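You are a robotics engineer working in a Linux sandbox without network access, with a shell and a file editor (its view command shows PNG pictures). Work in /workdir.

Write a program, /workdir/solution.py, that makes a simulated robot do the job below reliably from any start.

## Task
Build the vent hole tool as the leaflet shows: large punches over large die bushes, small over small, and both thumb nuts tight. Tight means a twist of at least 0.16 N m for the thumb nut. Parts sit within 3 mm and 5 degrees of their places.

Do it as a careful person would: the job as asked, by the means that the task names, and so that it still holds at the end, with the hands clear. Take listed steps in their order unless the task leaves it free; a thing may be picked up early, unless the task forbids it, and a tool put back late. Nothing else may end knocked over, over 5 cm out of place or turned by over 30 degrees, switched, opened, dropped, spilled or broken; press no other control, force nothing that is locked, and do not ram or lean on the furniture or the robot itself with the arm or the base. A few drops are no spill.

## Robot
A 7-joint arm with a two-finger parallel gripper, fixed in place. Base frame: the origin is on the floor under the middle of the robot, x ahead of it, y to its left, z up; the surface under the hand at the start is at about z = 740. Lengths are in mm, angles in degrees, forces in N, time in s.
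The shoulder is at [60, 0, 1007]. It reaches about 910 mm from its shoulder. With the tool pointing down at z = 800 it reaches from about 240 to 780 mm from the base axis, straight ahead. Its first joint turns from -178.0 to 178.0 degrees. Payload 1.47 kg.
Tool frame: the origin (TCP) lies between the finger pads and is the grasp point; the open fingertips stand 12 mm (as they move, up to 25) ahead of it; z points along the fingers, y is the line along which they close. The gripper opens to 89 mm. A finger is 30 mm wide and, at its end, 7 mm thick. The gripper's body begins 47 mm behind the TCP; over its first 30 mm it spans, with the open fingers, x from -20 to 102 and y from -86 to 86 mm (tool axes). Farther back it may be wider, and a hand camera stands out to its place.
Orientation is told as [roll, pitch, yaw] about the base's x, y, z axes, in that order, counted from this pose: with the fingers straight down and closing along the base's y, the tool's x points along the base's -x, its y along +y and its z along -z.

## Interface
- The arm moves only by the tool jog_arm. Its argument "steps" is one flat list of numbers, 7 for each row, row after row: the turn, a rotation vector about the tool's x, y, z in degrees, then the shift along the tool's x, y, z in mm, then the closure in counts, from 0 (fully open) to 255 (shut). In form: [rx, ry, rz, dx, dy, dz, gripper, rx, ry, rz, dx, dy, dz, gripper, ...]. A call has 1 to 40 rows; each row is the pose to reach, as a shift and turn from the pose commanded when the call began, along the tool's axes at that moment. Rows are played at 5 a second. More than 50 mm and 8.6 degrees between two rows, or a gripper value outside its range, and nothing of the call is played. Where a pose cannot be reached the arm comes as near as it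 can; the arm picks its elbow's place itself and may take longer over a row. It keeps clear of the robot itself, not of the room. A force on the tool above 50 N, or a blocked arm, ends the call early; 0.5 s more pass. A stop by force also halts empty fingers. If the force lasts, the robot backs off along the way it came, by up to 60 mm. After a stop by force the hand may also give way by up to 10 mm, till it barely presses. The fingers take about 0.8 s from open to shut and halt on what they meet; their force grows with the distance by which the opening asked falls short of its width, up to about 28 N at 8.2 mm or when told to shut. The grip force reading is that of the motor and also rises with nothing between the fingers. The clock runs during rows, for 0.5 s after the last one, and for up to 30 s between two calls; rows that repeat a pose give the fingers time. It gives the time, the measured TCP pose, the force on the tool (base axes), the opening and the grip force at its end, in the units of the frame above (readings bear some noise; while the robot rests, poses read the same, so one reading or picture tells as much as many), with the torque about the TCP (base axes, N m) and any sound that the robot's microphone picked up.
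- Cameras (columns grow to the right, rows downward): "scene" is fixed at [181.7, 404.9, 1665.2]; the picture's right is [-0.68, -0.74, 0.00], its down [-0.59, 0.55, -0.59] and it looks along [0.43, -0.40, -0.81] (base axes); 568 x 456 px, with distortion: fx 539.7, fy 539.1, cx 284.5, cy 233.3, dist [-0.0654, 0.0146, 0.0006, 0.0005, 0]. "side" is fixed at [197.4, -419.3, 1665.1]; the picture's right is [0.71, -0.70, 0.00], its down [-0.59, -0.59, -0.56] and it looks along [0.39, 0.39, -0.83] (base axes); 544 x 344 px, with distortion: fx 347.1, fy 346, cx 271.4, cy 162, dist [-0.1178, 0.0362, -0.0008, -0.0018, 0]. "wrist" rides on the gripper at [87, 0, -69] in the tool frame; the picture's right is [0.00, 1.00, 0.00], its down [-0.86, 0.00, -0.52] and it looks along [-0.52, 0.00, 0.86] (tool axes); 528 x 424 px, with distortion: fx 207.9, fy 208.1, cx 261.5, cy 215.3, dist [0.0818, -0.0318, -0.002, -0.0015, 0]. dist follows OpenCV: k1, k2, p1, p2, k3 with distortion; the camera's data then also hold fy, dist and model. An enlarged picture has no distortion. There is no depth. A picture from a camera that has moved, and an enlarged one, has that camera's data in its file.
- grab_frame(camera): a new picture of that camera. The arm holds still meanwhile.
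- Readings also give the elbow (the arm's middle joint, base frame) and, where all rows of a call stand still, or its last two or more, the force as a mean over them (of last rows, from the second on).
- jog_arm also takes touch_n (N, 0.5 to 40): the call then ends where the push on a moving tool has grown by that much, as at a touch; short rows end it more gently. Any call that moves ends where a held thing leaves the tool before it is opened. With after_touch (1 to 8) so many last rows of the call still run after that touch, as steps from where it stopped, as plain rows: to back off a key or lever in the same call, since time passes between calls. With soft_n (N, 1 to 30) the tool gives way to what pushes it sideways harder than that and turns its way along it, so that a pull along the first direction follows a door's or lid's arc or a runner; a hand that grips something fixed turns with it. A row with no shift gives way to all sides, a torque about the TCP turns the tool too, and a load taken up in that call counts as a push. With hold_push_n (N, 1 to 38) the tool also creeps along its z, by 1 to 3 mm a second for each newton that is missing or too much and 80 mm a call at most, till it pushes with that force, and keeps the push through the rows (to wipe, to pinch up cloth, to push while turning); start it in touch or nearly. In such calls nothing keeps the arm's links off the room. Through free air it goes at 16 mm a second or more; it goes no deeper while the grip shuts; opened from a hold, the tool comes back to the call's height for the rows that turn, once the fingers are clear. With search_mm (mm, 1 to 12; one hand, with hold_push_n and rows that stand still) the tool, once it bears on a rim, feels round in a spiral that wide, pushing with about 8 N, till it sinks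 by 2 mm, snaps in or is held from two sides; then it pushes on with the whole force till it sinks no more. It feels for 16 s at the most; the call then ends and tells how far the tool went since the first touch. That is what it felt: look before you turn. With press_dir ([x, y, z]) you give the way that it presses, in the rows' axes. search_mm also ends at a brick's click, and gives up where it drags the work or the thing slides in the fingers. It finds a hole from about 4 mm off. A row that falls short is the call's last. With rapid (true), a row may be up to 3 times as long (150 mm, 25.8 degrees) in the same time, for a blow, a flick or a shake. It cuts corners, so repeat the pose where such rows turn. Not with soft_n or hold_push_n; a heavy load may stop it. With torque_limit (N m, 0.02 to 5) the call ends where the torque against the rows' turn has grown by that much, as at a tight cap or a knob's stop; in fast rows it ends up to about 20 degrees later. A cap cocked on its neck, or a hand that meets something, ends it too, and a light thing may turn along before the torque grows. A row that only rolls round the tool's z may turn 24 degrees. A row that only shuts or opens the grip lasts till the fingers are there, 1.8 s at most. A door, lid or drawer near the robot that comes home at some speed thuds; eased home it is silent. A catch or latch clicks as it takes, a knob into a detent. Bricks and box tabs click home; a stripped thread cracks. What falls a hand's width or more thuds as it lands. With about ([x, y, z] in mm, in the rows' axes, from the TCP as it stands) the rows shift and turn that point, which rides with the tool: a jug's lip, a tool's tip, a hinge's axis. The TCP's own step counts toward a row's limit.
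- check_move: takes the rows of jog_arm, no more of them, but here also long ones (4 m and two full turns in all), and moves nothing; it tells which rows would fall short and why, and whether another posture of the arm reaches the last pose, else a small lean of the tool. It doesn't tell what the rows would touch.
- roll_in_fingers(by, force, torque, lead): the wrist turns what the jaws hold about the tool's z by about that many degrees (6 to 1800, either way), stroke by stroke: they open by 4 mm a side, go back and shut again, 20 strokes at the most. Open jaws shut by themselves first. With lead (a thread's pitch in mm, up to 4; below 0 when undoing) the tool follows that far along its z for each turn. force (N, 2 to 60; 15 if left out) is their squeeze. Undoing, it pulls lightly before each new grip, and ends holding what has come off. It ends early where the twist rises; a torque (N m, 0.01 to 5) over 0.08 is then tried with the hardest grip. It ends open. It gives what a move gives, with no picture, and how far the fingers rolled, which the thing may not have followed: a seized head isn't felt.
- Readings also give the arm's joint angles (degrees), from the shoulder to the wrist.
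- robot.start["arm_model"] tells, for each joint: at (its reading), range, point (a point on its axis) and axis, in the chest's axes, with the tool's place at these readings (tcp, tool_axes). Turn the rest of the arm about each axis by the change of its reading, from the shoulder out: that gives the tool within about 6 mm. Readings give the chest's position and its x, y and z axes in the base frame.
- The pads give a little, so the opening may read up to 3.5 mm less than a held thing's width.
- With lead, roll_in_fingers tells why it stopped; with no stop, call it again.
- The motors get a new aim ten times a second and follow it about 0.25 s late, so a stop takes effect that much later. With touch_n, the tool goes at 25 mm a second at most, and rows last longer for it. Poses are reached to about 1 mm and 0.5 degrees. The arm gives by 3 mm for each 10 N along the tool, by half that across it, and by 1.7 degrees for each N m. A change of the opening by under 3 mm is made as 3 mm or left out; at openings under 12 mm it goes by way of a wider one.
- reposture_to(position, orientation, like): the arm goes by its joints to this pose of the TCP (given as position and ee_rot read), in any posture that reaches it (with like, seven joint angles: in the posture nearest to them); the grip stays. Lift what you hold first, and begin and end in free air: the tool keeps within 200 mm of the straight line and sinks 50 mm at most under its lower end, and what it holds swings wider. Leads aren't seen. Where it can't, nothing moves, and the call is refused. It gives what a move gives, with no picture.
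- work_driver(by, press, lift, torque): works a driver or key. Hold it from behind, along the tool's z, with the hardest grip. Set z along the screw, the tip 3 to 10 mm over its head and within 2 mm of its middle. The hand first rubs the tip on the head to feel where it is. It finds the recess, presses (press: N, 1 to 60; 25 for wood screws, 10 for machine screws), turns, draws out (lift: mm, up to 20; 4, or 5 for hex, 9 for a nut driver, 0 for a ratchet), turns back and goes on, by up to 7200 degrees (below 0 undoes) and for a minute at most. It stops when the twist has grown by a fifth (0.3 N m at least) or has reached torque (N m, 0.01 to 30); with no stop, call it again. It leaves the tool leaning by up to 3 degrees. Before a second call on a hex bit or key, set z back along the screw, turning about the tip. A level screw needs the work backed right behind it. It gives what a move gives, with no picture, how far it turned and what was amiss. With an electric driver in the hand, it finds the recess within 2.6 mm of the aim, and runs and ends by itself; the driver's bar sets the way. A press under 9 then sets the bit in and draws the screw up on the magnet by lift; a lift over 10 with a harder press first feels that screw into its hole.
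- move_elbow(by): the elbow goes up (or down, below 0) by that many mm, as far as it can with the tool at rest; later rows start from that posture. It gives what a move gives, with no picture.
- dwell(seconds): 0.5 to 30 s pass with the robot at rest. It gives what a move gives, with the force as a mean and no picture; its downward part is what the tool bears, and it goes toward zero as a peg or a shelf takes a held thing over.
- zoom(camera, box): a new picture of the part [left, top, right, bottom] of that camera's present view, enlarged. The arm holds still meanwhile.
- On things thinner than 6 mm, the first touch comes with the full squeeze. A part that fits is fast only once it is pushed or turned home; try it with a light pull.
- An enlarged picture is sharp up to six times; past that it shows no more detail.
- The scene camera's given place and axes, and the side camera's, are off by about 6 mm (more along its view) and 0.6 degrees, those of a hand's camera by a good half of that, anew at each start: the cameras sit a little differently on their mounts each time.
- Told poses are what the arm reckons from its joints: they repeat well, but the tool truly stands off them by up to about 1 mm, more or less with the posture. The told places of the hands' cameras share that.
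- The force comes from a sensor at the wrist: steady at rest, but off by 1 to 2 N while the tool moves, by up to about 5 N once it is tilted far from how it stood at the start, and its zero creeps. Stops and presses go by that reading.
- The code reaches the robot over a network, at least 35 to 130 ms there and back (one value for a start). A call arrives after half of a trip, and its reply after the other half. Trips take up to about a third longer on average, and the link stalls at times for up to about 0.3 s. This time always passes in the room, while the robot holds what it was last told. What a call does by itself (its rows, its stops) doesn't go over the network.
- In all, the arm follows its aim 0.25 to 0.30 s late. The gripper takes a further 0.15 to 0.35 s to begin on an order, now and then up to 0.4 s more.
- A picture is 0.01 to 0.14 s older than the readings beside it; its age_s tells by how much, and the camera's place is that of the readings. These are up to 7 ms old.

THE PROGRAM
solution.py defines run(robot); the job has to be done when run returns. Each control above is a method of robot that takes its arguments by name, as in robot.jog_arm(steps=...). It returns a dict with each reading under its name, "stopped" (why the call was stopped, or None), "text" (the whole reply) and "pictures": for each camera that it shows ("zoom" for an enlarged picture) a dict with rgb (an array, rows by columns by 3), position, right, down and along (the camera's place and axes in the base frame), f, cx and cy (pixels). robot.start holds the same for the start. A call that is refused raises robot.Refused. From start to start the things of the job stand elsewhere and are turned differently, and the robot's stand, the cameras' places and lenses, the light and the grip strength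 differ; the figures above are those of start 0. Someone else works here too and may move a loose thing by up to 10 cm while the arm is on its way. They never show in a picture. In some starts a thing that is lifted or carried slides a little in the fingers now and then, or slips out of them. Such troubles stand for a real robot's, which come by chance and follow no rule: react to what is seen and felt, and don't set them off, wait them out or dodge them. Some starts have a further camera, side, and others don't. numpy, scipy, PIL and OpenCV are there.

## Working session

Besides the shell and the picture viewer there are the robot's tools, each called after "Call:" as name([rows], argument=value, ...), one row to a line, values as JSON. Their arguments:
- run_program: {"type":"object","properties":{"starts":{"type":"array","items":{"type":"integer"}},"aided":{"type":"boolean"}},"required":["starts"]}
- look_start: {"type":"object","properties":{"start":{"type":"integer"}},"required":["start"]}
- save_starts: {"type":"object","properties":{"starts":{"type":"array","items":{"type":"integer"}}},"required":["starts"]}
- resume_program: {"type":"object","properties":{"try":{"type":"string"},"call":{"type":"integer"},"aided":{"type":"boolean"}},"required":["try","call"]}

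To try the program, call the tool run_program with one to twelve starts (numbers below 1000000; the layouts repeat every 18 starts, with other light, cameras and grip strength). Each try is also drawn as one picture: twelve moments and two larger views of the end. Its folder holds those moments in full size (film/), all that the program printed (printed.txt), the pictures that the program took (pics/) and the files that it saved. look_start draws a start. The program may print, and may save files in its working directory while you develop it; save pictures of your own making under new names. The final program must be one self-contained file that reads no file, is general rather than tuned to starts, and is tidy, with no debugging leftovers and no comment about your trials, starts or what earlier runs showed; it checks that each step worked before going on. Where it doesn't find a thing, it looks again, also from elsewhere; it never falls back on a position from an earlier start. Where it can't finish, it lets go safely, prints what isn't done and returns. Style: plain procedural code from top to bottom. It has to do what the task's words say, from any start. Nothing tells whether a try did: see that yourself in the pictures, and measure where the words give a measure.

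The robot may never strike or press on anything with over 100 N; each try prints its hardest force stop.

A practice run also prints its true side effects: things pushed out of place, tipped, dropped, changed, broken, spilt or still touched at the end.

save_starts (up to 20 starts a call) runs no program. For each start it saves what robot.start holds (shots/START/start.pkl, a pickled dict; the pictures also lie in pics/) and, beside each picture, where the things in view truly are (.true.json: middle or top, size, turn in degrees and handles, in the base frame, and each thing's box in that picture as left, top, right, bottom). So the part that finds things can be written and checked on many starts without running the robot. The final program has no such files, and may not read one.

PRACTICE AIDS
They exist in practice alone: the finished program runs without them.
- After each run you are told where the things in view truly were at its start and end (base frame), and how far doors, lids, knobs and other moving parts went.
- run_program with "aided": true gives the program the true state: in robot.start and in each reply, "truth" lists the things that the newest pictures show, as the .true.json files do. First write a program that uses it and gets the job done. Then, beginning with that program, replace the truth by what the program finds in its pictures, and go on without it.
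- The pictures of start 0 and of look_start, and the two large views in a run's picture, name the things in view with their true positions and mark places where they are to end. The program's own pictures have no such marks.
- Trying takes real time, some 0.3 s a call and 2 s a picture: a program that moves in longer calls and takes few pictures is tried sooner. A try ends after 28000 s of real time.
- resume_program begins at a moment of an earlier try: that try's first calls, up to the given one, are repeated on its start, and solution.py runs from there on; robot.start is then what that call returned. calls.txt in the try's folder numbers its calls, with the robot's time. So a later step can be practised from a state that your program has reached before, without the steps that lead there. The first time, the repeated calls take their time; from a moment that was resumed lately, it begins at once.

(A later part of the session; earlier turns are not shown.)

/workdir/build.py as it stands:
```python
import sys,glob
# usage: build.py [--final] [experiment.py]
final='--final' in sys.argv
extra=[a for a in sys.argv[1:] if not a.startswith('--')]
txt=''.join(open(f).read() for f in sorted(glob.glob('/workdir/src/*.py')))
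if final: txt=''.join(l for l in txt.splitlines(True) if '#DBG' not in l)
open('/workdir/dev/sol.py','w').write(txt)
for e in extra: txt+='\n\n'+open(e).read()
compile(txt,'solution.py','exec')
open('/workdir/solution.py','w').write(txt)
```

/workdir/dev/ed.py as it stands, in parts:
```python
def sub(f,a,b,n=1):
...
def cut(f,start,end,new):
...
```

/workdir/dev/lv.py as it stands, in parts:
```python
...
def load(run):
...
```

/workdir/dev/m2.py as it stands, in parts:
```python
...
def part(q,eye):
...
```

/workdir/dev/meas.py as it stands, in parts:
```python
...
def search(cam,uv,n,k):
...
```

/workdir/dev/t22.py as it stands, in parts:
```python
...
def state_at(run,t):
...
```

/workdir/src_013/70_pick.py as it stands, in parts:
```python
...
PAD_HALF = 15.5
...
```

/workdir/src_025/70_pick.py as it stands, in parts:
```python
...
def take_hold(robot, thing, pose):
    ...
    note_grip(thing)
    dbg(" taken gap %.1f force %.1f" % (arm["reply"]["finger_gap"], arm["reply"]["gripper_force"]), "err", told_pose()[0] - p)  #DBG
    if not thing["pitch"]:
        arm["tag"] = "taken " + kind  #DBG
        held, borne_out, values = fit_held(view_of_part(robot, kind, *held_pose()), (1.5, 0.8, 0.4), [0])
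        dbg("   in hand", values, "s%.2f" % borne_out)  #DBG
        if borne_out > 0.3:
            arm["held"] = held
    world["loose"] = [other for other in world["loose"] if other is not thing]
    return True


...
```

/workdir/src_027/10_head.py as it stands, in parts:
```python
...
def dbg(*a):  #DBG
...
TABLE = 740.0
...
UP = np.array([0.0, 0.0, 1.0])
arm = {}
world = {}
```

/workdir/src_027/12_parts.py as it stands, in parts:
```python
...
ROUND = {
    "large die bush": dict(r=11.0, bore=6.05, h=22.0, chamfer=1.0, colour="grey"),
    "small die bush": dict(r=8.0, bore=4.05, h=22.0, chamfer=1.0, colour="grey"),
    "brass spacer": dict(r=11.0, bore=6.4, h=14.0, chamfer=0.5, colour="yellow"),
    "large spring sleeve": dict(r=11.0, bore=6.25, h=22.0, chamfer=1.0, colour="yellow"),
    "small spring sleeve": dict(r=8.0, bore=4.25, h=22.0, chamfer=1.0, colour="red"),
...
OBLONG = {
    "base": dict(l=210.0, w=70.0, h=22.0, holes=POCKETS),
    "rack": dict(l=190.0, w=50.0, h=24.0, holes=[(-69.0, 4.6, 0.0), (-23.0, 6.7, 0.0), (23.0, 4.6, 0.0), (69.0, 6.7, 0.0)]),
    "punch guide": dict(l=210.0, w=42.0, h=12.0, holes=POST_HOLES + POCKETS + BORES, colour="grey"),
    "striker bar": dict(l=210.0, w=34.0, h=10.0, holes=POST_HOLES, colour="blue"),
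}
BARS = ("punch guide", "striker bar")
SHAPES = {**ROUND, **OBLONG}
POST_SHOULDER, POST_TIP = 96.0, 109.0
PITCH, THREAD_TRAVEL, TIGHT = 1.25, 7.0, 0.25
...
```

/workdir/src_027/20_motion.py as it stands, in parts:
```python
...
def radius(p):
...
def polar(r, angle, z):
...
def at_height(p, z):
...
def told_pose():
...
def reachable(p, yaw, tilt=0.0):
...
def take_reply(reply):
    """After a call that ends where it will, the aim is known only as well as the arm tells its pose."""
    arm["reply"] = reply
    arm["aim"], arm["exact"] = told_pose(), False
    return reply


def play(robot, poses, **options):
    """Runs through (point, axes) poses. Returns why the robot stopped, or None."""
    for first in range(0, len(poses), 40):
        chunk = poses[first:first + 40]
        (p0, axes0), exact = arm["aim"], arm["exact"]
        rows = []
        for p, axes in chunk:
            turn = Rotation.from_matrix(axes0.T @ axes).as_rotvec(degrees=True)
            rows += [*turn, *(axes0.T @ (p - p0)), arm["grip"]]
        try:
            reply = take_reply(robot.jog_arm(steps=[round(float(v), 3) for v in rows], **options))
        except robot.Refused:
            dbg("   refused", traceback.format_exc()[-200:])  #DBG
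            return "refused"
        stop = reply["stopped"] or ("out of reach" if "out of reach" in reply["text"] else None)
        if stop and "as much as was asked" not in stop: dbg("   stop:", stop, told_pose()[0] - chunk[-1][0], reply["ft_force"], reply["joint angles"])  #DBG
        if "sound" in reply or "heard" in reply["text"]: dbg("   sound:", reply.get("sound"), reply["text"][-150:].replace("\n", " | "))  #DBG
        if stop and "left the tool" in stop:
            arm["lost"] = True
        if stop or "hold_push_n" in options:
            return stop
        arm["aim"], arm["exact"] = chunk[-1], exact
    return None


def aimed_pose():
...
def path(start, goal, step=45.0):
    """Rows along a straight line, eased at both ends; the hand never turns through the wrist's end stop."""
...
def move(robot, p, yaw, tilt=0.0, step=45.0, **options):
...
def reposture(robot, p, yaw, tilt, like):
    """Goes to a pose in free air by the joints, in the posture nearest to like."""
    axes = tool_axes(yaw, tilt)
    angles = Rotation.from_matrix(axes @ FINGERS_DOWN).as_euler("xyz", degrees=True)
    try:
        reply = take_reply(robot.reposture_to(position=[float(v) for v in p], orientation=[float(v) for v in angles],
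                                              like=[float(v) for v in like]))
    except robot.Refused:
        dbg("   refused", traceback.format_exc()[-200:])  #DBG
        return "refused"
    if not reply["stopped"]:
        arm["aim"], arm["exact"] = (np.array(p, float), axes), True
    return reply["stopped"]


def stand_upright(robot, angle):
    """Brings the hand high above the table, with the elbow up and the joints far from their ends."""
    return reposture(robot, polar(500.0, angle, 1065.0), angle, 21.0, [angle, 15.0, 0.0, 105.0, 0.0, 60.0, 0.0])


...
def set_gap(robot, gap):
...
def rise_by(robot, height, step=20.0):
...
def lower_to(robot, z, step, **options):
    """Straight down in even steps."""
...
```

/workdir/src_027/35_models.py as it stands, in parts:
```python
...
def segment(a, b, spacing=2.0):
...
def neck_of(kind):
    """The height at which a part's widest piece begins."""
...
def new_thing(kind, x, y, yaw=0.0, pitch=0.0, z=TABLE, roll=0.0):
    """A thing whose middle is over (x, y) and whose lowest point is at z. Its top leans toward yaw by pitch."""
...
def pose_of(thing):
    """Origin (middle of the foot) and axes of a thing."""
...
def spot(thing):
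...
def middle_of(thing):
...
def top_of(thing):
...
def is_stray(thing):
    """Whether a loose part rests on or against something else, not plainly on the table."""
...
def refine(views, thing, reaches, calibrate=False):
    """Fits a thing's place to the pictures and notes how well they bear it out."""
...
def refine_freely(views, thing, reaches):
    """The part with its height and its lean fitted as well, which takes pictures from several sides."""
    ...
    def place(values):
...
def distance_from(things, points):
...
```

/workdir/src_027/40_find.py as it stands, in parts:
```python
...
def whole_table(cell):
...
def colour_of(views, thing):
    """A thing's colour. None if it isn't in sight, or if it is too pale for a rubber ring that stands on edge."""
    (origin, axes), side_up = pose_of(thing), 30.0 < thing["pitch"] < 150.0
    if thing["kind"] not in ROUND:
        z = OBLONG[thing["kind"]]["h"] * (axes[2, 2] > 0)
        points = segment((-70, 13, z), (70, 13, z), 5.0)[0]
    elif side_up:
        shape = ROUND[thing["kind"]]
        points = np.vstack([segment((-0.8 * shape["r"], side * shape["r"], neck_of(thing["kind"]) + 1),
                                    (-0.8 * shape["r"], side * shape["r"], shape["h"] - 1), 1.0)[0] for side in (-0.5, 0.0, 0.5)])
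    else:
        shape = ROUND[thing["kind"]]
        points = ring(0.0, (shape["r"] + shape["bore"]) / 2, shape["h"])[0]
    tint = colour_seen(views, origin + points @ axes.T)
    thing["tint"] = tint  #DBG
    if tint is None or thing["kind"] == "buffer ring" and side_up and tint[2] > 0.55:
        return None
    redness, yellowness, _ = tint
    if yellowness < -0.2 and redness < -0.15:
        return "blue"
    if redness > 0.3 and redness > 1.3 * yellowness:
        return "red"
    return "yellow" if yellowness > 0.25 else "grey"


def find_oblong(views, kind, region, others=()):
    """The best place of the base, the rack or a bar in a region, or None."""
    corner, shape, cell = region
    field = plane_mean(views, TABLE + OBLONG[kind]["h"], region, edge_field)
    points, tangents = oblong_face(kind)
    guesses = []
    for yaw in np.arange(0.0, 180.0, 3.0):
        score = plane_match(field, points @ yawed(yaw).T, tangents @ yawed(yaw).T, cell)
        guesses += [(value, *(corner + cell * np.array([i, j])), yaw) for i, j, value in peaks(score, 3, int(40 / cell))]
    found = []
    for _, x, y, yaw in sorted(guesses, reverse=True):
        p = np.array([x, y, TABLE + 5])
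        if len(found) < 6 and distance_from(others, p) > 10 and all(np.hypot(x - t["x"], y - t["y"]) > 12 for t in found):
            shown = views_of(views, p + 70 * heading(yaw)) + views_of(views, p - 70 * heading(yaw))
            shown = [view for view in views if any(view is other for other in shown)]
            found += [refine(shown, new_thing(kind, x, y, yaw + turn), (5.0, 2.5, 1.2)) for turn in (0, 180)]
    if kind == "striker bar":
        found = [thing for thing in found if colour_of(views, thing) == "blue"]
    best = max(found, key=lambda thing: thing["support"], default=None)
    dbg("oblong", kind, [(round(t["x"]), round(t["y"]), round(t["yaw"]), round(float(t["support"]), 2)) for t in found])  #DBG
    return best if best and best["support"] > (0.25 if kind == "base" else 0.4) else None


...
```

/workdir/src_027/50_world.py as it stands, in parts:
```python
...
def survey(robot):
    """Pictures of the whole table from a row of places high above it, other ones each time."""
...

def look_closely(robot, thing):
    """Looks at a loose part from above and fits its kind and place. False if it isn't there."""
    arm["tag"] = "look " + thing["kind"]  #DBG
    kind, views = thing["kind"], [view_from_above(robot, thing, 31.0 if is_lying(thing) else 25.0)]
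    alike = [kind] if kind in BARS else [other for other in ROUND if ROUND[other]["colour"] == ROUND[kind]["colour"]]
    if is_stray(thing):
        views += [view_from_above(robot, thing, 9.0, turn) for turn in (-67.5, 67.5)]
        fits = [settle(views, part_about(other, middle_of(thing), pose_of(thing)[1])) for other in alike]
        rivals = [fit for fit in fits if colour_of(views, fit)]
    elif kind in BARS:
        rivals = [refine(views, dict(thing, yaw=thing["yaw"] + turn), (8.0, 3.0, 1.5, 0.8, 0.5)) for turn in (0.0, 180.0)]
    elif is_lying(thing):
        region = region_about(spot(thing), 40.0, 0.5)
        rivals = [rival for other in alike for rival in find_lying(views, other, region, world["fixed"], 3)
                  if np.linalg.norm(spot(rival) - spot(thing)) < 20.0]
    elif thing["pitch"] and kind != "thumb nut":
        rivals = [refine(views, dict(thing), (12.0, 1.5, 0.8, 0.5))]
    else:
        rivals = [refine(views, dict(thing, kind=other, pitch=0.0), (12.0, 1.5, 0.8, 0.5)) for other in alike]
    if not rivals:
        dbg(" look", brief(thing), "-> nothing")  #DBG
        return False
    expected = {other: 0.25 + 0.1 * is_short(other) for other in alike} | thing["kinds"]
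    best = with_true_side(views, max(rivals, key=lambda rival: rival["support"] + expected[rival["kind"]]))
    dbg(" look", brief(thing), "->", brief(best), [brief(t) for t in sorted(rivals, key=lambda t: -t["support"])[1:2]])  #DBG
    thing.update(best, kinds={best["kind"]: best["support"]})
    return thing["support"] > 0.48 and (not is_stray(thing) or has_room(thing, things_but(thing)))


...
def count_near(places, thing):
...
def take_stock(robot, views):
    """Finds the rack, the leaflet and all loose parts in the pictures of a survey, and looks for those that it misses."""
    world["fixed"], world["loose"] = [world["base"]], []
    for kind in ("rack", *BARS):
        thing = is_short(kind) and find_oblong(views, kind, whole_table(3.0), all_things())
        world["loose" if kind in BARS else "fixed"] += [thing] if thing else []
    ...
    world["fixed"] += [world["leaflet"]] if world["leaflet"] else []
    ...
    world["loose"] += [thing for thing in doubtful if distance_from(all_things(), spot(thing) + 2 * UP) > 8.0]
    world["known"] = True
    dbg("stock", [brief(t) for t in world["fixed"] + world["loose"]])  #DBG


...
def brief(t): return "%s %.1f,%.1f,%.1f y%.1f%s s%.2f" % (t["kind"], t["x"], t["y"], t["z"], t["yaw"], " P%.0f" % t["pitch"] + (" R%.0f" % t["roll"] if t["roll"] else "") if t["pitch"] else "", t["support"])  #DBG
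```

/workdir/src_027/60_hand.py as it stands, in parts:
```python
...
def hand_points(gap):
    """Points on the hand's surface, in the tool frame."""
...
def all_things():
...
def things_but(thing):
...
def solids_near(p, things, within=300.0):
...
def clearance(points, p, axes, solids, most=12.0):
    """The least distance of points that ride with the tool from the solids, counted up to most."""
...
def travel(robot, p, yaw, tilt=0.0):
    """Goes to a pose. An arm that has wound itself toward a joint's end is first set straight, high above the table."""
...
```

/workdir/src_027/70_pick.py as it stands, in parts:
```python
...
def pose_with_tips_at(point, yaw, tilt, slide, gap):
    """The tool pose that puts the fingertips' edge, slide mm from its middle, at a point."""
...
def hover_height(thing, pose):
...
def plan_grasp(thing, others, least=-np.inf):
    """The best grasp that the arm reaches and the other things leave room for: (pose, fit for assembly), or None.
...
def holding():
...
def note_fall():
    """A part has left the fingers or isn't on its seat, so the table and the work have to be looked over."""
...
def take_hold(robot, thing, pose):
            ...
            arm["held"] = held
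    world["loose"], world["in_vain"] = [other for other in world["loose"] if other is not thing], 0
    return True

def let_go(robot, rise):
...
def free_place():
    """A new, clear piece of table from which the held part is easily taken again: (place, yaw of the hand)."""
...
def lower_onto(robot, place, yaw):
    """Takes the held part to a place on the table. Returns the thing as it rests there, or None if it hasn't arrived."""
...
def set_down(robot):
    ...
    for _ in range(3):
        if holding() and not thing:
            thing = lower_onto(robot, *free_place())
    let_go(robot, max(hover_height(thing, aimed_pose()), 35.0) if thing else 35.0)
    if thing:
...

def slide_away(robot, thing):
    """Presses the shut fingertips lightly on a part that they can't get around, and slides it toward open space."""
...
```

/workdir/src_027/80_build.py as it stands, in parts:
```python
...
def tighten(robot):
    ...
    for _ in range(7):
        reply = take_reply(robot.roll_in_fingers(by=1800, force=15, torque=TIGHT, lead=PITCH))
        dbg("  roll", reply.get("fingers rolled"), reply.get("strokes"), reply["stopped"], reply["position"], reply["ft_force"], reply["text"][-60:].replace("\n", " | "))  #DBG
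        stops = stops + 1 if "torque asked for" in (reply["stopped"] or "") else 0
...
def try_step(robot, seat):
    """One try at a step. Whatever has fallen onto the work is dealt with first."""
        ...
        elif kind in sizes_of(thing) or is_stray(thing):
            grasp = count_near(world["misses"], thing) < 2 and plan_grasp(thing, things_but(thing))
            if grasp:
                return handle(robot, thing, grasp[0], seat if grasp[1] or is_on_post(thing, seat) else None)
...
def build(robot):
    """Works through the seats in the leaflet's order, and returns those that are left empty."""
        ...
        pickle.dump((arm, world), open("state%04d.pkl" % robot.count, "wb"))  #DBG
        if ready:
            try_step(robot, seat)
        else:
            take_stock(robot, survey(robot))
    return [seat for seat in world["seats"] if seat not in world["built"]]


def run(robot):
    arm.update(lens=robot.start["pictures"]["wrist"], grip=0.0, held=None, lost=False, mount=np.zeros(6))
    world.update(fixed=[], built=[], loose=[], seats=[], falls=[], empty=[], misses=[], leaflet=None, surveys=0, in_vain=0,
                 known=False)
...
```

```bash
cd /workdir; for r in runs/02[167]_*; do echo -n "$r: "; awk '/STEP/{k=$4" "$5} /taken gap|missed, gap/{ if (k=="buffer ring") printf "%s(%s) ", $4, $6 }' $r/dbg.txt; echo " oor $(grep -c 'stop: out of reach' $r/dbg.txt) up $(grep -c upright $r/dbg.txt)"; done; grep -n "" runs/027_start71/calls.txt | sed -n 335,356p | cut -c1-160
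```

```text
runs/021_start36: 21.9(1.8) 21.9(0.9) 22.4(1.0)  oor 0 up 1
runs/021_start37: 22.0(1.8) 22.4(2.1)  oor 0 up 2
runs/021_start38: 22.7(1.5) 22.4(1.3)  oor 0 up 0
runs/021_start39: 22.4(1.9) 22.4(0.0) 22.4(2.3) 22.4(2.4)  oor 0 up 2
runs/021_start40: 22.4(0.2) 21.6(3.3) 21.6(3.4)  oor 0 up 1
runs/021_start41:  oor 0 up 3
runs/021_start42: 22.0(1.5) 22.0(2.9) 22.4(2.4)  oor 0 up 0
runs/021_start43: 22.0(1.6) 22.3(1.2) 22.3(2.1) 22.3(2.0)  oor 0 up 2
runs/021_start44: 22.4(2.8) 22.4(1.9)  oor 0 up 3
runs/021_start45: 22.4(2.4) 22.4(0.2) 22.8(2.1) 22.8(1.9) 30.0(28.1) 30.0(27.6) 30.0(27.6) 30.0(27.9) 30.0(27.6) 29.0(27.5) 28.7(28.0) 28.7(27.7) 28.7(27.8) 28.7(28.0)  oor 0 up 0
runs/021_start46:  oor 0 up 4
runs/021_start47:  oor 0 up 5
runs/026_start48: 22.5(1.9) 22.5(1.4)  oor 0 up 1
runs/026_start49: 22.3(1.7) 22.8(0.5)  oor 0 up 0
runs/026_start50: 22.3(1.4) 22.9(0.7)  oor 0 up 2
runs/026_start51: 22.4(2.5) 22.4(1.8)  oor 0 up 1
runs/026_start52: 22.4(1.0) 22.8(0.9) 22.8(2.4)  oor 0 up 0
runs/026_start53: 22.4(1.9) 22.1(2.8) 22.4(2.0)  oor 0 up 0
runs/026_start54: 22.0(1.7) 22.4(1.9)  oor 1 up 1
runs/026_start55: 22.3(2.4) 22.9(1.3)  oor 0 up 1
runs/026_start56: 22.4(1.7) 22.4(1.6)  oor 0 up 0
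runs/026_start57: 22.4(1.1) 22.7(1.6) 22.7(1.7)  oor 0 up 2
runs/026_start58: 21.8(1.8) 22.6(2.1)  oor 0 up 0
runs/026_start59: 22.8(2.4) 22.4(1.8)  oor 0 up 3
runs/027_start60: 22.0(1.5) 22.4(2.4)  oor 0 up 5
runs/027_start61: 22.0(1.8) 22.8(0.9) 22.4(1.8) 21.1(3.3)  oor 0 up 2
runs/027_start62: 22.4(2.0) 22.8(0.9) 22.8(1.5) 22.4(2.1) 22.8(1.2)  oor 0 up 3
runs/027_start63:  oor 0 up 5
runs/027_start64: 19.4() 22.3(1.9) 22.0(2.1)  oor 0 up 5
runs/027_start65: 22.3(2.3) 19.2() 22.3(1.9)  oor 0 up 2
runs/027_start66:  oor 0 up 13
runs/027_start67: 22.5(2.2) 20.4(12.6) 22.5(1.9)  oor 0 up 3
runs/027_start68: 22.5(1.3) 22.5(1.0)  oor 0 up 1
runs/027_start69: 22.4(1.0) 22.8(0.3)  oor 0 up 3
runs/027_start70:  oor 0 up 5
runs/027_start71: 22.3(1.9) 22.3(2.6) 22.9(1.4)  oor 15 up 8
335:335 496.2 s jog_arm
336:336 497.8 s jog_arm
337:337 497.9 s zoom
338:338 502.0 s jog_arm
339:339 502.8 s reposture_to
340:340 502.9 s zoom
341:341 504.5 s jog_arm
342:342 510.4 s jog_arm
343:343 512.4 s jog_arm
344:344 513.4 s jog_arm
345:345 514.9 s jog_arm
346:346 516.5 s jog_arm
347:347 519.7 s jog_arm
348:348 521.1 s jog_arm
349:349 522.0 s jog_arm
350:350 523.1 s jog_arm
351:351 524.0 s jog_arm
352:352 524.9 s jog_arm
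353:353 525.7 s jog_arm
354:354 526.6 s jog_arm
355:355 527.6 s jog_arm
356:356 528.4 s jog_arm
```

```bash
cd /workdir; cat > solution.py <<'EOF'
import numpy as np
from scipy.spatial.transform import Rotation
FD=np.diag([-1.0,1.0,-1.0]); UP=np.array([0,0,1.])
def heading(y): return np.array([np.cos(np.radians(y)),np.sin(np.radians(y)),0])
def tool_axes(yaw,tilt):
    out,c,s=heading(yaw),np.cos(np.radians(tilt)),np.sin(np.radians(tilt))
    return np.column_stack([c*out+s*UP,[out[1],-out[0],0.0],s*out-c*UP])
def run(robot):
    print(robot.start["position"],robot.start["ee_rot"],robot.start["joint angles"])
    print([ (j["range"]) for j in robot.start["arm_model"]["joints"]] if "arm_model" in robot.start and "joints" in robot.start["arm_model"] else None)
    def go(name,p,yaw,tilt,like):
        ang=Rotation.from_matrix(tool_axes(yaw,tilt)@FD).as_euler("xyz",degrees=True)
        try:
            k=dict(like=[float(v) for v in like]) if like is not None else {}
            r=robot.reposture_to(position=[float(v) for v in p],orientation=[float(v) for v in ang],**k)
            print(name,"ok",r["position"],r["joint angles"],r["stopped"],r["time"],r["finger_gap"]); return True
        except robot.Refused as e:
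            print(name,"refused",e); return False
    a=-5
    P=lambda r,a,z: np.array([60,0,z])+r*heading(a)
    good=[a,15,0,105,0,60,0]
    for name,args in (("std",(P(500,a,1065),a,21,good)),("nolike",(P(500,a,1065),a,21,None)),("higher",(P(500,a,1150),a,21,good)),("lower",(P(500,a,950),a,21,good)),
                      ("tilt0",(P(450,a,1065),a,0,good)),("flip",(P(500,a,1065),a,21,[a,15,0,105,-180,-60,180]))):
        if go(name,*args): break
    go("std again",P(500,a,1065),a,21,good)
EOF
```

```text
(no output)
```

Call:
resume_program(try="027_start71", call=349)

```text
start 71: the program ran to its end; ended at 523 s after 7 calls; force stops 0; side effects: vp spring3 is still touched; picture: runs/028_start71/film.png
truly, at the start (base frame, mm): large die bush middle [699.0, 176.0, 751.0], turned -119.0 degrees; large spring sleeve middle [728.0, 87.0, 751.0], turned 116.0 degrees; large punch middle [602.0, 59.0, 760.0], turned 4.0 degrees; small die bush middle [542.0, 336.0, 751.0], turned -4.0 degrees; small spring sleeve middle [756.0, -152.0, 751.0], turned 105.0 degrees; small punch middle [655.0, -370.0, 760.0], turned -93.0 degrees; large die bush middle [565.0, 426.0, 751.0], turned 25.0 degrees; large spring sleeve middle [506.0, -24.0, 751.0], turned -165.0 degrees; large punch middle [775.0, -318.0, 760.0], turned 96.0 degrees; small die bush middle [376.0, 230.0, 751.0], turned 3.0 degrees; small spring sleeve middle [614.0, 133.0, 751.0], turned 76.0 degrees; small punch middle [699.0, 30.0, 760.0], turned 23.0 degrees; punch guide middle [531.0, 562.0, 746.0], turned -133.0 degrees; striker bar middle [738.0, 509.0, 745.0], turned 102.0 degrees; brass spacer middle [602.0, 329.0, 747.0], turned -168.0 degrees; buffer ring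 middle [723.0, 337.0, 744.0], turned -99.0 degrees
truly, at the end (base frame, mm): large die bush middle [560.0, 84.0, 761.0], turned -74.0 degrees; large spring sleeve middle [728.0, 87.0, 751.0], turned 116.0 degrees; large punch middle [602.0, 59.0, 760.0], turned 4.0 degrees; small die bush middle [560.0, 50.0, 761.0], turned 53.0 degrees; small spring sleeve middle [560.0, 50.0, 796.0], turned 177.0 degrees; small punch middle [655.0, -370.0, 760.0], turned -93.0 degrees; large die bush middle [560.0, 149.0, 761.0], turned -105.0 degrees; large spring sleeve middle [561.0, 85.0, 796.0], turned -110.0 degrees; large punch middle [775.0, -318.0, 760.0], turned 96.0 degrees; small die bush middle [560.0, 116.0, 761.0], turned -116.0 degrees; small spring sleeve middle [459.0, -19.0, 873.0], turned 119.0 degrees; small punch middle [699.0, 30.0, 760.0], turned 23.0 degrees; punch guide middle [560.0, 100.0, 782.0], turned -90.0 degrees; striker bar middle [738.0, 509.0, 745.0], turned 102.0 degrees; brass spacer middle [560.0, 16.0, 769.0], turned 159.0 degrees; buffer ring middle [723.0, 337.0, 744.0], turned -99.0 degrees
[459.1, -19.5, 900.9] [-1.4, 13.8, -176.0] [168.7, -7.7, -174.1, 117.3, -175.7, -41.8, 167.5]
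None
std refused it found no way there; nothing moved
nolike refused it found no way there; nothing moved
higher refused it found no way there; nothing moved
lower refused it found no way there; nothing moved
tilt0 refused it found no way there; nothing moved
flip refused it found no way there; nothing moved
std again refused it found no way there; nothing moved
```

```bash
cd /workdir; python3 build.py dev/wrap.py; cat dev/t22.py | head -30; cat dev/e_res.py; cat dev/ed.py
```

```text
from t17 import *
import resource
def state_at(run,t):
    for f in sorted(glob.glob(f'../runs/{run}/state*.pkl')):
        a,w=pickle.load(open(f,'rb'))
        if a['reply']['time']>=t-0.01: break
    arm.update(a); world.update(w)
    for th in all_things()+world['seats']+[world['leaflet'] or {}]: th.setdefault('roll',0.0); th.setdefault('pitch',0.0)
if __name__=='__main__':
  ims=[];lab=[]
  for run in sys.argv[1:]:
    L=[l for l in load(run) if l['tag'] and l['tag'].startswith('near ')]
    for k in range(0,len(L),3):
        V=L[k:k+3]; kind=V[0]['tag'][5:]; state_at(run,V[2]['time'])
        t=time.time(); print(run,V[0]['time'],kind); f=find_anyhow(V,kind,world['falls'][-1],all_things()); print('      %.1fs'%(time.time()-t),[brief(x)[11:] for x in world['dbg'][:5]])
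        ims+=overlay(V,f[:1],1.0); lab+=[run[4:]+kind]*3
  sheet(ims,'/workdir/pics/a.png',6,0.6,lab); print(resource.getrusage(resource.RUSAGE_SELF).ru_maxrss//1000)
RESUME = "auto"
def resumed(robot):
    n = len(world["built"]); last = {13: 15}.get(n, max(world["seats"].index(s) for s in world["built"]) + 2)
    world["seats"] = world["seats"][:last]
    print("undone", [s["kind"] for s in build(robot)])
def sub(f,a,b,n=1):
    f='/workdir/src/'+f.removesuffix('.py')+'.py'; s=open(f).read(); assert a in s,(f,a); open(f,'w').write(s.replace(a,b,n))
def cut(f,start,end,new):
    f='/workdir/src/'+f.removesuffix('.py')+'.py'; s=open(f).read(); i=s.index(start); j=s.index(end,i) if end else len(s); open(f,'w').write(s[:i]+new+s[j:])
```

```bash
cd /workdir/dev; cat > t35.py <<'EOF'
from t22 import *
import re
for run in sorted(os.path.basename(r) for r in glob.glob('../runs/02[67]_*')):
    L=[l for l in load(run) if l['tag'] in ('look striker bar','look punch guide')]
    lines=[l for l in open(f'../runs/{run}/dbg.txt') if re.match(r' *[\d.]+  look (striker|punch guide)',l)]
    for line in lines:
        t=float(line.split()[0]); m=re.search(r'-> (striker bar|punch guide) ([-\d.]+),([-\d.]+),([-\d.]+) y([-\d.]+)( P\d+)?.* ?s([\d.]+) \[',line)
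        if not m or m[4]!='740.0' or m[6]: continue
        V=[l for l in L if abs(l['time']-t)<0.2][-1:]
        if not V: continue
        state_at(run,t-12)
        th=new_thing(m[1],float(m[2]),float(m[3]),float(m[5]))
        flat=refine(V,dict(th),(1.5,.8,.5))
        fr=refine_freely(V,refine_freely(V,flat,(3.0,1.5)),(1.5,.8,.5))
        print(run[4:],t,'flat %.2f'%flat['support'],brief(fr),'mid z %.1f'%(middle_of(fr)[2]-middle_of(flat)[2]), '<<<<' if is_stray(fr) else '')
EOF
sed -i '1a import os' t35.py; python3 t35.py
```

```text
start48 225.0 flat 0.70 punch guide 634.7,308.0,740.0 y89.2 s0.72 mid z 0.0 
start48 638.8 flat 0.90 striker bar 709.0,315.4,740.0 y-80.6 s0.91 mid z 0.0 
start48 666.1 flat 0.85 striker bar 654.0,290.0,733.9 y-154.1 P-2 R1 s0.88 mid z -2.3 <<<<
start49 227.0 flat 0.78 punch guide 453.0,330.4,740.0 y93.4 s0.81 mid z 0.0 
start49 497.5 flat 0.89 striker bar 658.8,173.1,740.0 y-99.5 s0.93 mid z 0.0 
start50 217.4 flat 0.79 punch guide 697.5,519.7,740.0 y-133.7 s0.82 mid z 0.0 
start50 238.6 flat 0.80 punch guide 565.9,424.2,740.0 y-139.9 s0.83 mid z 0.0 
start50 271.5 flat 0.81 punch guide 532.3,508.7,740.0 y-141.3 s0.84 mid z 0.0 
start50 315.5 flat 0.81 punch guide 543.7,384.0,740.0 y-176.1 s0.82 mid z 0.0 
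start50 623.4 flat 0.90 striker bar 809.2,369.6,737.4 y8.6 P0 R-12 s0.89 mid z -2.2 <<<<
start50 649.0 flat 0.90 striker bar 608.8,369.8,740.0 y-145.8 s0.92 mid z 0.0 
start51 300.0 flat 0.78 punch guide 426.9,196.4,740.0 y-22.6 s0.81 mid z 0.0 
start51 598.7 flat 0.90 striker bar 606.0,468.3,740.0 y-62.1 s0.92 mid z 0.0 
start51 623.8 flat 0.89 striker bar 565.5,424.3,734.5 y39.8 P2 R0 s0.92 mid z -2.4 <<<<
start52 301.1 flat 0.83 punch guide 662.9,268.2,740.0 y94.2 s0.86 mid z 0.0 
start52 560.0 flat 0.91 striker bar 806.5,333.6,732.2 y49.2 s0.94 mid z -7.8 <<<<
start52 581.1 flat 0.88 striker bar 663.5,268.6,740.0 y-156.1 s0.91 mid z 0.0 
start53 223.9 flat 0.78 punch guide 530.5,562.0,740.0 y47.3 s0.80 mid z 0.0 
start53 245.2 flat 0.79 punch guide 483.9,505.8,740.0 y49.7 s0.80 mid z 0.0 
start53 561.8 flat 0.93 striker bar 737.7,509.0,740.0 y-77.9 s0.93 mid z 0.0 
start53 582.9 flat 0.09 striker bar 555.6,473.9,717.3 y104.5 P-12 R16 s0.10 mid z -0.9 <<<<
start53 611.7 flat 0.92 striker bar 557.9,478.5,740.0 y86.6 s0.92 mid z 0.0 
start54 262.6 flat 0.87 punch guide 639.9,307.7,740.0 y90.1 s0.89 mid z 0.0 
start54 562.0 flat 0.94 striker bar 726.5,326.0,740.0 y-84.0 s0.94 mid z 0.0 
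start54 594.8 flat 0.92 striker bar 654.0,289.7,736.1 y145.4 P-2 R-7 s0.92 mid z -1.0 <<<<
start55 231.0 flat 0.78 punch guide 442.5,182.1,740.0 y23.1 s0.79 mid z 0.0 
start55 490.8 flat 0.87 striker bar 640.2,187.9,740.0 y-84.6 s0.93 mid z 0.0 
start56 245.9 flat 0.79 punch guide 623.0,218.3,740.0 y87.2 s0.84 mid z 0.0 
start56 523.4 flat 0.90 striker bar 713.3,70.0,740.0 y100.7 s0.93 mid z 0.0 
start57 640.3 flat 0.79 punch guide 471.1,-25.2,740.0 y-70.9 s0.87 mid z 0.0 
start57 943.4 flat 0.91 striker bar 503.9,271.2,740.0 y-79.3 s0.93 mid z 0.0 
start58 230.5 flat 0.82 punch guide 641.4,158.0,740.0 y84.2 s0.85 mid z 0.0 
start58 579.9 flat 0.87 striker bar 356.2,197.4,740.0 y-92.8 s0.92 mid z 0.0 
start59 537.6 flat 0.74 punch guide 580.3,297.4,736.7 y-95.3 s0.86 mid z -3.3 <<<<
start59 837.2 flat 0.77 striker bar 698.8,71.1,740.0 y-91.7 s0.93 mid z 0.0 
start60 400.4 flat 0.84 punch guide 574.7,424.9,740.0 y102.0 s0.85 mid z 0.0 
start60 550.0 flat 0.79 punch guide 467.8,254.7,740.0 y32.1 s0.80 mid z 0.0 
start60 1146.0 flat 0.93 striker bar 734.2,441.5,739.4 y98.8 P-0 R-6 s0.92 mid z -0.5 <<<<
start60 1164.2 flat 0.92 striker bar 597.4,421.5,737.4 y-81.3 P1 R8 s0.91 mid z -0.8 <<<<
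start61 516.3 flat 0.77 punch guide 470.3,449.1,740.0 y104.9 s0.78 mid z 0.0 
start61 561.9 flat 0.74 punch guide 472.3,448.6,740.0 y107.7 s0.74 mid z 0.0 
start61 937.2 flat 0.91 striker bar 696.7,362.5,740.0 y-72.3 s0.92 mid z 0.0 
start61 960.8 flat 0.89 striker bar 633.1,330.5,740.0 y30.2 s0.89 mid z 0.0 
start62 277.9 flat 0.77 punch guide 455.7,534.9,740.0 y78.2 s0.80 mid z 0.0 
start62 530.7 flat 0.92 striker bar 602.4,605.1,738.1 y89.6 P-0 R-11 s0.92 mid z -1.2 <<<<
start62 553.6 flat 0.90 striker bar 501.6,491.1,740.0 y47.8 s0.91 mid z 0.0 
start63 338.2 flat 0.81 punch guide 589.2,553.3,740.0 y104.0 s0.84 mid z 0.0 
start63 361.7 flat 0.75 punch guide 519.0,475.1,740.0 y46.0 s0.76 mid z 0.0 
start63 801.4 flat 0.93 striker bar 724.9,462.4,740.0 y104.3 s0.93 mid z 0.0 
start63 819.1 flat 0.91 striker bar 591.3,429.5,736.9 y103.9 P-1 R-7 s0.92 mid z -0.9 <<<<
start64 340.3 flat 0.83 punch guide 608.7,464.3,740.0 y82.1 s0.84 mid z 0.0 
start64 1192.6 flat 0.90 striker bar 718.5,435.8,731.9 y65.6 s0.93 mid z -8.1 <<<<
start64 1214.8 flat 0.88 striker bar 566.0,425.2,740.0 y-140.3 s0.89 mid z 0.0 
start65 235.6 flat 0.86 punch guide 575.6,431.3,740.0 y-94.1 s0.88 mid z 0.0 
start65 839.4 flat 0.94 striker bar 798.6,396.2,738.6 y104.9 P-0 R10 s0.91 mid z -0.6 <<<<
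start65 863.6 flat 0.94 striker bar 646.8,357.5,740.0 y-75.6 s0.94 mid z 0.0 
start65 913.1 flat 0.94 striker bar 647.0,328.4,740.0 y120.3 s0.94 mid z 0.0 
start66 583.9 flat 0.88 punch guide 633.4,308.6,740.0 y89.4 s0.89 mid z 0.0 
start66 631.1 flat 0.87 punch guide 607.7,181.9,740.0 y100.1 s0.89 mid z 0.0 
start66 1319.9 flat 0.94 striker bar 707.6,316.0,740.0 y99.5 s0.94 mid z 0.0 
start66 1344.6 flat 0.92 striker bar 653.9,289.7,740.0 y26.3 s0.92 mid z 0.0 
start66 1498.8 flat 0.77 striker bar 623.3,86.4,740.4 y-80.7 P-2 R6 s0.93 mid z 4.4 <<<<
start66 1641.8 flat 0.77 striker bar 630.6,89.4,743.0 y94.1 P1 R-8 s0.91 mid z 5.1 <<<<
start66 1755.2 flat 0.76 striker bar 630.8,89.8,741.8 y94.2 P2 R-8 s0.93 mid z 5.0 <<<<
start66 1868.1 flat 0.77 striker bar 630.6,89.8,742.7 y94.0 P1 R-7 s0.92 mid z 4.9 <<<<
start67 424.8 flat 0.80 punch guide 453.3,330.1,740.0 y93.4 s0.85 mid z 0.0 
start67 702.5 flat 0.87 striker bar 658.8,172.9,740.0 y80.4 s0.93 mid z 0.0 
start67 749.0 flat 0.89 striker bar 660.3,170.9,740.0 y78.9 s0.93 mid z 0.0 
start68 221.2 flat 0.77 punch guide 697.4,519.2,740.0 y-133.5 s0.80 mid z 0.0 
start68 242.8 flat 0.78 punch guide 565.7,424.2,740.0 y-139.8 s0.80 mid z 0.0 
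start68 551.6 flat 0.92 striker bar 809.0,369.3,739.1 y-171.3 P0 R12 s0.89 mid z -0.8 <<<<
start68 577.1 flat 0.89 striker bar 608.0,369.5,735.3 y34.0 P2 R0 s0.91 mid z -1.9 <<<<
start69 419.8 flat 0.75 punch guide 428.8,197.2,740.0 y-22.6 s0.81 mid z 0.0 
start69 469.1 flat 0.75 punch guide 422.2,190.3,740.0 y-29.7 s0.80 mid z 0.0 
start69 836.3 flat 0.86 striker bar 607.3,469.6,740.0 y117.9 s0.93 mid z 0.0 
start69 861.3 flat 0.84 striker bar 566.1,425.1,737.2 y-140.0 s0.92 mid z -2.8 <<<<
start70 651.5 flat 0.83 punch guide 662.1,269.1,740.0 y94.2 s0.88 mid z 0.0 
start70 804.8 flat 0.84 punch guide 660.7,152.0,740.0 y103.0 s0.88 mid z 0.0 
start71 224.8 flat 0.74 punch guide 530.6,562.3,740.0 y47.3 s0.76 mid z 0.0 
start71 246.6 flat 0.73 punch guide 484.3,505.6,740.0 y50.1 s0.76 mid z 0.0 
start71 292.6 flat 0.74 punch guide 502.5,396.1,740.0 y62.6 s0.76 mid z 0.0 
start71 907.8 flat 0.91 striker bar 738.1,508.6,740.0 y102.2 s0.92 mid z 0.0 
start71 932.8 flat 0.90 striker bar 564.6,472.4,737.9 y101.3 P-1 R-5 s0.91 mid z -1.2 <<<<
```

```bash
cd /workdir/dev; cat > p40.py <<'EOF'
from ed import *
sub('12_parts','''BARS = ("punch guide", "striker bar")
''','''BARS = ("punch guide", "striker bar")
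OBLONG |= {bar + " on edge": dict(OBLONG[bar], w=OBLONG[bar]["h"], h=OBLONG[bar]["w"], holes=[]) for bar in BARS}
''')
sub('40_find','''    if kind == "striker bar":
        found''','''    if kind.startswith("striker bar"):
        found''')
sub('40_find','''        z = OBLONG[thing["kind"]]["h"] * (axes[2, 2] > 0)
        points = segment((-70, 13, z), (70, 13, z), 5.0)[0]''','''        y, z = OBLONG[thing["kind"]]["w"] / 2 - 4.5, OBLONG[thing["kind"]]["h"] * (axes[2, 2] > 0)
        points = segment((-70, y, z), (70, y, z), 5.0)[0]''')
sub('50_world','''def look_closely(robot, thing):''','''def flat_or_propped(views, bar):
    """A bar fitted flat on the table, either end first, or else higher up, if it plainly lies on another part."""
    fits = [refine(views, dict(bar, yaw=bar["yaw"] + turn), (8.0, 3.0, 1.5, 0.8, 0.5)) for turn in (0.0, 180.0)]
    flat = max(fits, key=lambda fit: fit["support"])
    propped = refine_freely(views, refine_freely(views, flat, (3.0, 1.5)), (1.5, 0.8, 0.5))
    higher = middle_of(propped)[2] > middle_of(flat)[2] + 3.0
    return propped if higher and propped["support"] > flat["support"] + 0.08 else flat


def look_closely(robot, thing):''')
sub('50_world','''    if is_stray(thing):
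        views += [view_from_above''','''    if kind in BARS and not is_stray(thing):
        thing.update(flat_or_propped(views, thing))
    if is_stray(thing):
        views += [view_from_above''')
sub('50_world','''        rivals = [refine(views, dict(thing, yaw=thing["yaw"] + turn), (8.0, 3.0, 1.5, 0.8, 0.5)) for turn in (0.0, 180.0)]
    elif is_lying''','''        rivals = [thing]
    elif is_lying''')
sub('50_world','''    world["known"] = True
    dbg("stock"''','''    world["known"] = not any([tip_over(robot, views, kind) for kind in filter(is_short, BARS)])
    dbg("stock"''')
cut('70_pick','def slide_away',None,'''def slide_away(robot, thing, angles=np.arange(0.0, 360.0, 15.0)):
    """Presses the shut fingertips lightly on a part that they can't get around, and slides it toward open space."""
    kind, others, axes = thing["kind"], things_but(thing), pose_of(thing)[1]
    hand, solids = hand_points(0), solids_near(spot(thing), others)
    if kind in ROUND:
        top = at_height(middle_of(thing) + neck_of(kind) / 2 * axes[:, 2], top_of(thing)[2])
        core = middle_of(thing)[None]
    else:
        top = middle_of(thing) + OBLONG[kind]["h"] / 2 * UP
        core = middle_of(thing) + np.outer(np.linspace(-95.0, 95.0, 9), axes[:, 0])
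    ways = [heading(angle) for angle in angles]
    gains = [np.mean([min(distance_from(others, core + far * way).min(), 30.0) for far in (4.0, 10.0, 20.0, 32.0)])
             - 0.1 * max(radius(top + 32.0 * way), 700.0) for way in ways]
    leans = ((0.0, 0.0), (0.0, -9.0), (0.0, 9.0), (20.0, -PAD_HALF), (-20.0, PAD_HALF), (45.0, -PAD_HALF))
    options = []
    for gain, way in sorted(zip(gains, ways), key=lambda pair: -pair[0])[:5]:
        for yaw, (tilt, slide) in product(np.arange(0.0, 360.0, 15.0), leans):
            p, tool = pose_with_tips_at(top, yaw, tilt, slide, 0.0)[0], tool_axes(yaw, tilt)
            if reachable(p, yaw, tilt) and reachable(p + 30.0 * UP, yaw, tilt):
                room = min(clearance(hand, p + far * way - 2.0 * UP, tool, solids, 6.0) for far in (0.0, 16.0, 32.0))
                options += [(gain + room - 0.2 * abs(slide), p, yaw, tilt, way)] * int(room > 1.0)
    if options:
        _, p, yaw, tilt, way = max(options, key=lambda option: option[0])
        dbg(" slide", brief(thing), p, yaw, tilt, way)  #DBG
        set_gap(robot, 0.0)
        if not travel(robot, p + 20.0 * UP, yaw, tilt) and lower_to(robot, p[2] - 6.0, 2.0, touch_n=3.0):
            rise_by(robot, -4.5 if kind in BARS else -1.5)
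            dbg("  pressed", told_pose()[0] - p, arm["reply"]["ft_force"])  #DBG
            move(robot, aimed_pose()[0] + 32.0 * way, yaw, tilt, 4.0, touch_n=14.0)
            dbg("  slid", told_pose()[0] - p, arm["reply"]["ft_force"])  #DBG
        rise_by(robot, 25.0, 8.0)


def tip_over(robot, views, kind):
    """Lays a bar flat that has fallen onto its long edge. False if the pictures show none."""
    bar = find_oblong(views, kind + " on edge", whole_table(2.0), all_things())
    if bar:
        world["loose"].append(bar)
        slide_away(robot, bar, (bar["yaw"] - 90.0, bar["yaw"] + 90.0))
    return bool(bar)
''')
sub('70_pick','''    let_go(robot, max(hover_height(thing, aimed_pose()), 35.0) if thing else 35.0)''','''    if holding() and not thing:
        lower_to(robot, TABLE, 4.0, touch_n=3.0)
    let_go(robot, max(hover_height(thing, aimed_pose()), 35.0) if thing else 35.0)''')
sub('70_pick','''    world["loose"], world["in_vain"] = [other for other in world["loose"] if other is not thing], 0
''','''    world["loose"] = [other for other in world["loose"] if other is not thing]
''')
sub('80_build','''            grasp = count_near(world["misses"], thing) < 2 and plan_grasp(thing, things_but(thing))
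''','''            world["in_vain"] = 0
            grasp = count_near(world["misses"], thing) < 2 and plan_grasp(thing, things_but(thing))
''')
# one guarded way to call the robot
sub('20_motion','''def play(robot, poses, **options):''','''def is_refused(robot, control, **arguments):
    """Calls a control that moves the arm and takes its reply."""
    try:
        take_reply(control(**arguments))
    except robot.Refused:
        dbg("   refused", traceback.format_exc()[-200:])  #DBG
        return True
    return False


def play(robot, poses, **options):''')
sub('20_motion','''        try:
            reply = take_reply(robot.jog_arm(steps=[round(float(v), 3) for v in rows], **options))
        except robot.Refused:
            dbg("   refused", traceback.format_exc()[-200:])  #DBG
            return "refused"
''','''        if is_refused(robot, robot.jog_arm, steps=[round(float(v), 3) for v in rows], **options):
            return "refused"
        reply = arm["reply"]
''')
sub('20_motion','''        if stop or "hold_push_n" in options:''','''        if stop:''')
cut('20_motion','''    try:
        reply = take_reply(robot.reposture_to''','def stand_upright','''    if is_refused(robot, robot.reposture_to, position=[float(v) for v in p], orientation=[float(v) for v in angles],
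                  like=[float(v) for v in like]):
        return
    if not arm["reply"]["stopped"]:
        arm["aim"], arm["exact"] = (np.array(p, float), axes), True


''')
sub('20_motion','''    return reposture(robot, polar(500.0''','''    reposture(robot, polar(500.0''')
sub('20_motion','''    arm["aim"], arm["exact"] = told_pose(), False
    return reply
''','''    arm["aim"], arm["exact"] = told_pose(), False
''')
sub('80_build','''        reply = take_reply(robot.roll_in_fingers(by=1800, force=15, torque=TIGHT, lead=PITCH))
''','''        if is_refused(robot, robot.roll_in_fingers, by=1800, force=15, torque=TIGHT, lead=PITCH):
            break
        reply = arm["reply"]
''')
sub('80_build','''        if ready:
            try_step(robot, seat)
        else:
            take_stock(robot, survey(robot))
''','''        try:
            if ready:
                try_step(robot, seat)
            else:
                take_stock(robot, survey(robot))
        except (robot.Refused, ValueError) as trouble:
            dbg("TROUBLE", traceback.format_exc())  #DBG
            print("Beginning the step anew:", trouble)
            put_down_here(robot)
''')
EOF
python3 p40.py; grep -n "hold_push_n" ../src/*.py; grep -n "def set_down" -A 16 ../src/70_pick.py
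```

```text
347:def set_down(robot):
348-    """Puts the held part on the table, lets go and notes it among the loose things."""
349-    thing = None
350-    for _ in range(3):
351-        if holding() and not thing:
352-            thing = lower_onto(robot, *free_place())
353-    if holding() and not thing:
354-        lower_to(robot, TABLE, 4.0, touch_n=3.0)
355-    let_go(robot, max(hover_height(thing, aimed_pose()), 35.0) if thing else 35.0)
356-    if thing:
357-        world["loose"].append(dict(thing, support=1.0, kinds={thing["kind"]: 0.4}))
358-    else:
359-        note_fall()
360-
361-
362-def drag_closer(robot, bar):
363-    """Hooks the open fingertips behind a bar that lies too far off to be gripped, and draws it in."""
```

```bash
cd /workdir/dev; cat > p41.py <<'EOF'
from ed import *
cut('70_pick','def set_down(robot):','def drag_closer','''def put_down_here(robot):
    """Lowers whatever is held until it touches something and lets go, for want of a better place."""
    if holding():
        lower_to(robot, TABLE, 4.0, touch_n=3.0)
    if arm["held"]:
        let_go(robot, 35.0)
    note_fall()


def set_down(robot):
    """Puts the held part on the table, lets go and notes it among the loose things."""
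    thing = None
    for _ in range(3):
        if holding() and not thing:
            thing = lower_onto(robot, *free_place())
    if thing:
        let_go(robot, max(hover_height(thing, aimed_pose()), 35.0))
        world["loose"].append(dict(thing, support=1.0, kinds={thing["kind"]: 0.4}))
    else:
        put_down_here(robot)


''')
EOF
python3 p41.py; cd ..; ls runs/027_start66/state* runs/027_start70/state* runs/027_start71/state* | tr '\n' ' ' | sed 's/runs\/027_//g'; cat > dev/resume.txt <<'EOF'
/workdir/runs/027_start63/state0560.pkl
/workdir/runs/027_start66/state0887.pkl
/workdir/runs/027_start70/state0906.pkl
/workdir/runs/027_start71/state0337.pkl
EOF
cat > dev/e_res.py <<'EOF'
RESUME = "auto"
def resumed(robot):
    last = next(k for k, s in enumerate(world["seats"]) if s not in world["built"]) + 1
    world["seats"] = world["seats"][:max(last, max(world["seats"].index(s) for s in world["built"]) + 1)]
    print("undone", [s["kind"] for s in build(robot)])
EOF
python3 build.py dev/wrap.py dev/e_res.py
```

```text
start66/state0094.pkl start66/state0112.pkl start66/state0118.pkl start66/state0175.pkl start66/state0193.pkl start66/state0212.pkl start66/state0233.pkl start66/state0252.pkl start66/state0266.pkl start66/state0292.pkl start66/state0310.pkl start66/state0322.pkl start66/state0348.pkl start66/state0366.pkl start66/state0384.pkl start66/state0403.pkl start66/state0421.pkl start66/state0440.pkl start66/state0458.pkl start66/state0477.pkl start66/state0496.pkl start66/state0514.pkl start66/state0533.pkl start66/state0546.pkl start66/state0599.pkl start66/state0618.pkl start66/state0636.pkl start66/state0651.pkl start66/state0683.pkl start66/state0698.pkl start66/state0717.pkl start66/state0733.pkl start66/state0751.pkl start66/state0770.pkl start66/state0789.pkl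 start66/state0807.pkl start66/state0820.pkl start66/state0887.pkl start66/state0895.pkl start66/state0957.pkl start66/state0962.pkl start66/state1017.pkl start66/state1022.pkl start66/state1077.pkl start70/state0063.pkl start70/state0081.pkl start70/state0100.pkl start70/state0119.pkl start70/state0137.pkl start70/state0142.pkl start70/state0167.pkl start70/state0178.pkl start70/state0204.pkl start70/state0216.pkl start70/state0256.pkl start70/state0280.pkl start70/state0294.pkl start70/state0324.pkl start70/state0341.pkl start70/state0360.pkl start70/state0377.pkl start70/state0393.pkl start70/state0414.pkl start70/state0426.pkl start70/state0495.pkl start70/state0513.pkl start70/state0531.pkl start70/state0550.pkl start70/state0566.pkl start70/state0584.pkl start70/state0603.pkl start70/state0621.pkl start70/state0634.pkl start70/state0686.pkl start70/state0708.pkl start70/state0724.pkl start70/state0743.pkl start70/state0761.pkl start70/state0774.pkl start70/state0852.pkl start70/state0869.pkl start70/state0890.pkl start70/state0906.pkl start70/state0913.pkl start70/state0944.pkl start70/state0950.pkl start70/state0981.pkl start70/state0987.pkl start70/state1018.pkl start70/state1024.pkl start70/state1055.pkl start71/state0037.pkl start71/state0057.pkl start71/state0076.pkl start71/state0094.pkl start71/state0112.pkl start71/state0131.pkl start71/state0149.pkl start71/state0166.pkl start71/state0179.pkl start71/state0205.pkl start71/state0223.pkl start71/state0235.pkl start71/state0275.pkl start71/state0299.pkl start71/state0318.pkl start71/state0337.pkl start71/state0364.pkl start71/state0398.pkl start71/state0413.pkl start71/state0433.pkl start71/state0454.pkl start71/state0472.pkl start71/state0491.pkl start71/state0506.pkl start71/state0542.pkl start71/state0560.pkl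 start71/state0579.pkl start71/state0595.pkl start71/state0614.pkl start71/state0622.pkl start71/state0645.pkl start71/state0662.pkl start71/state0683.pkl start71/state0703.pkl start71/state0725.pkl 
```

Call:
resume_program(try="027_start63", call=560)

```text
start 63: the program ran to its end; ended at 1015 s after 103 calls; force stops 0; side effects: none; picture: runs/029_start63/film.png
truly, at the start (base frame, mm): large die bush middle [594.0, 20.0, 751.0], turned -65.0 degrees; large spring sleeve middle [627.0, 157.0, 751.0], turned 114.0 degrees; large punch middle [388.0, -253.0, 760.0], turned -167.0 degrees; small die bush middle [405.0, 264.0, 751.0], turned -145.0 degrees; small spring sleeve middle [794.0, -118.0, 751.0], turned -132.0 degrees; small punch middle [489.0, -270.0, 760.0], turned -117.0 degrees; large die bush middle [426.0, 580.0, 751.0], turned 149.0 degrees; large spring sleeve middle [556.0, 62.0, 751.0], turned 90.0 degrees; large punch middle [677.0, 194.0, 760.0], turned 149.0 degrees; small die bush middle [484.0, 421.0, 751.0], turned -146.0 degrees; small spring sleeve middle [524.0, -71.0, 751.0], turned 64.0 degrees; small punch middle [515.0, 59.0, 760.0], turned -167.0 degrees; punch guide middle [589.0, 553.0, 746.0], turned -76.0 degrees; striker bar middle [725.0, 462.0, 745.0], turned -76.0 degrees; brass spacer middle [438.0, 196.0, 747.0], turned -11.0 degrees; buffer ring middle [808.0, -72.0, 744.0], turned 41.0 degrees
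truly, at the end (base frame, mm): large die bush middle [561.0, 250.0, 761.0], turned -161.0 degrees; large spring sleeve middle [560.0, 184.0, 796.0], turned -176.0 degrees; large punch middle [560.0, 184.0, 796.0], turned -69.0 degrees; small die bush middle [560.0, 216.0, 761.0], turned 88.0 degrees; small spring sleeve middle [560.0, 150.0, 796.0], turned -55.0 degrees; large die bush middle [561.0, 184.0, 761.0], turned 159.0 degrees; large spring sleeve middle [560.0, 250.0, 796.0], turned 99.0 degrees; large punch middle [560.0, 250.0, 796.0], turned 73.0 degrees; small die bush middle [560.0, 149.0, 761.0], turned -100.0 degrees; small spring sleeve middle [559.0, 216.0, 796.0], turned 163.0 degrees; small punch middle [560.0, 216.0, 796.0], turned -99.0 degrees; punch guide middle [560.0, 200.0, 782.0], turned -90.0 degrees; striker bar middle [560.0, 200.0, 822.0], turned 90.0 degrees; brass spacer middle [560.0, 116.0, 769.0], turned -21.0 degrees; buffer ring middle [808.0, -72.0, 744.0], turned 41.0 degrees; brass spacer middle [560.0, 284.0, 769.0], turned -168.0 degrees
/workdir/runs/027_start63/state0560.pkl 0.2999999999999545
undone []
mem 315 built 16 surveys 7 t 1014.8
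```

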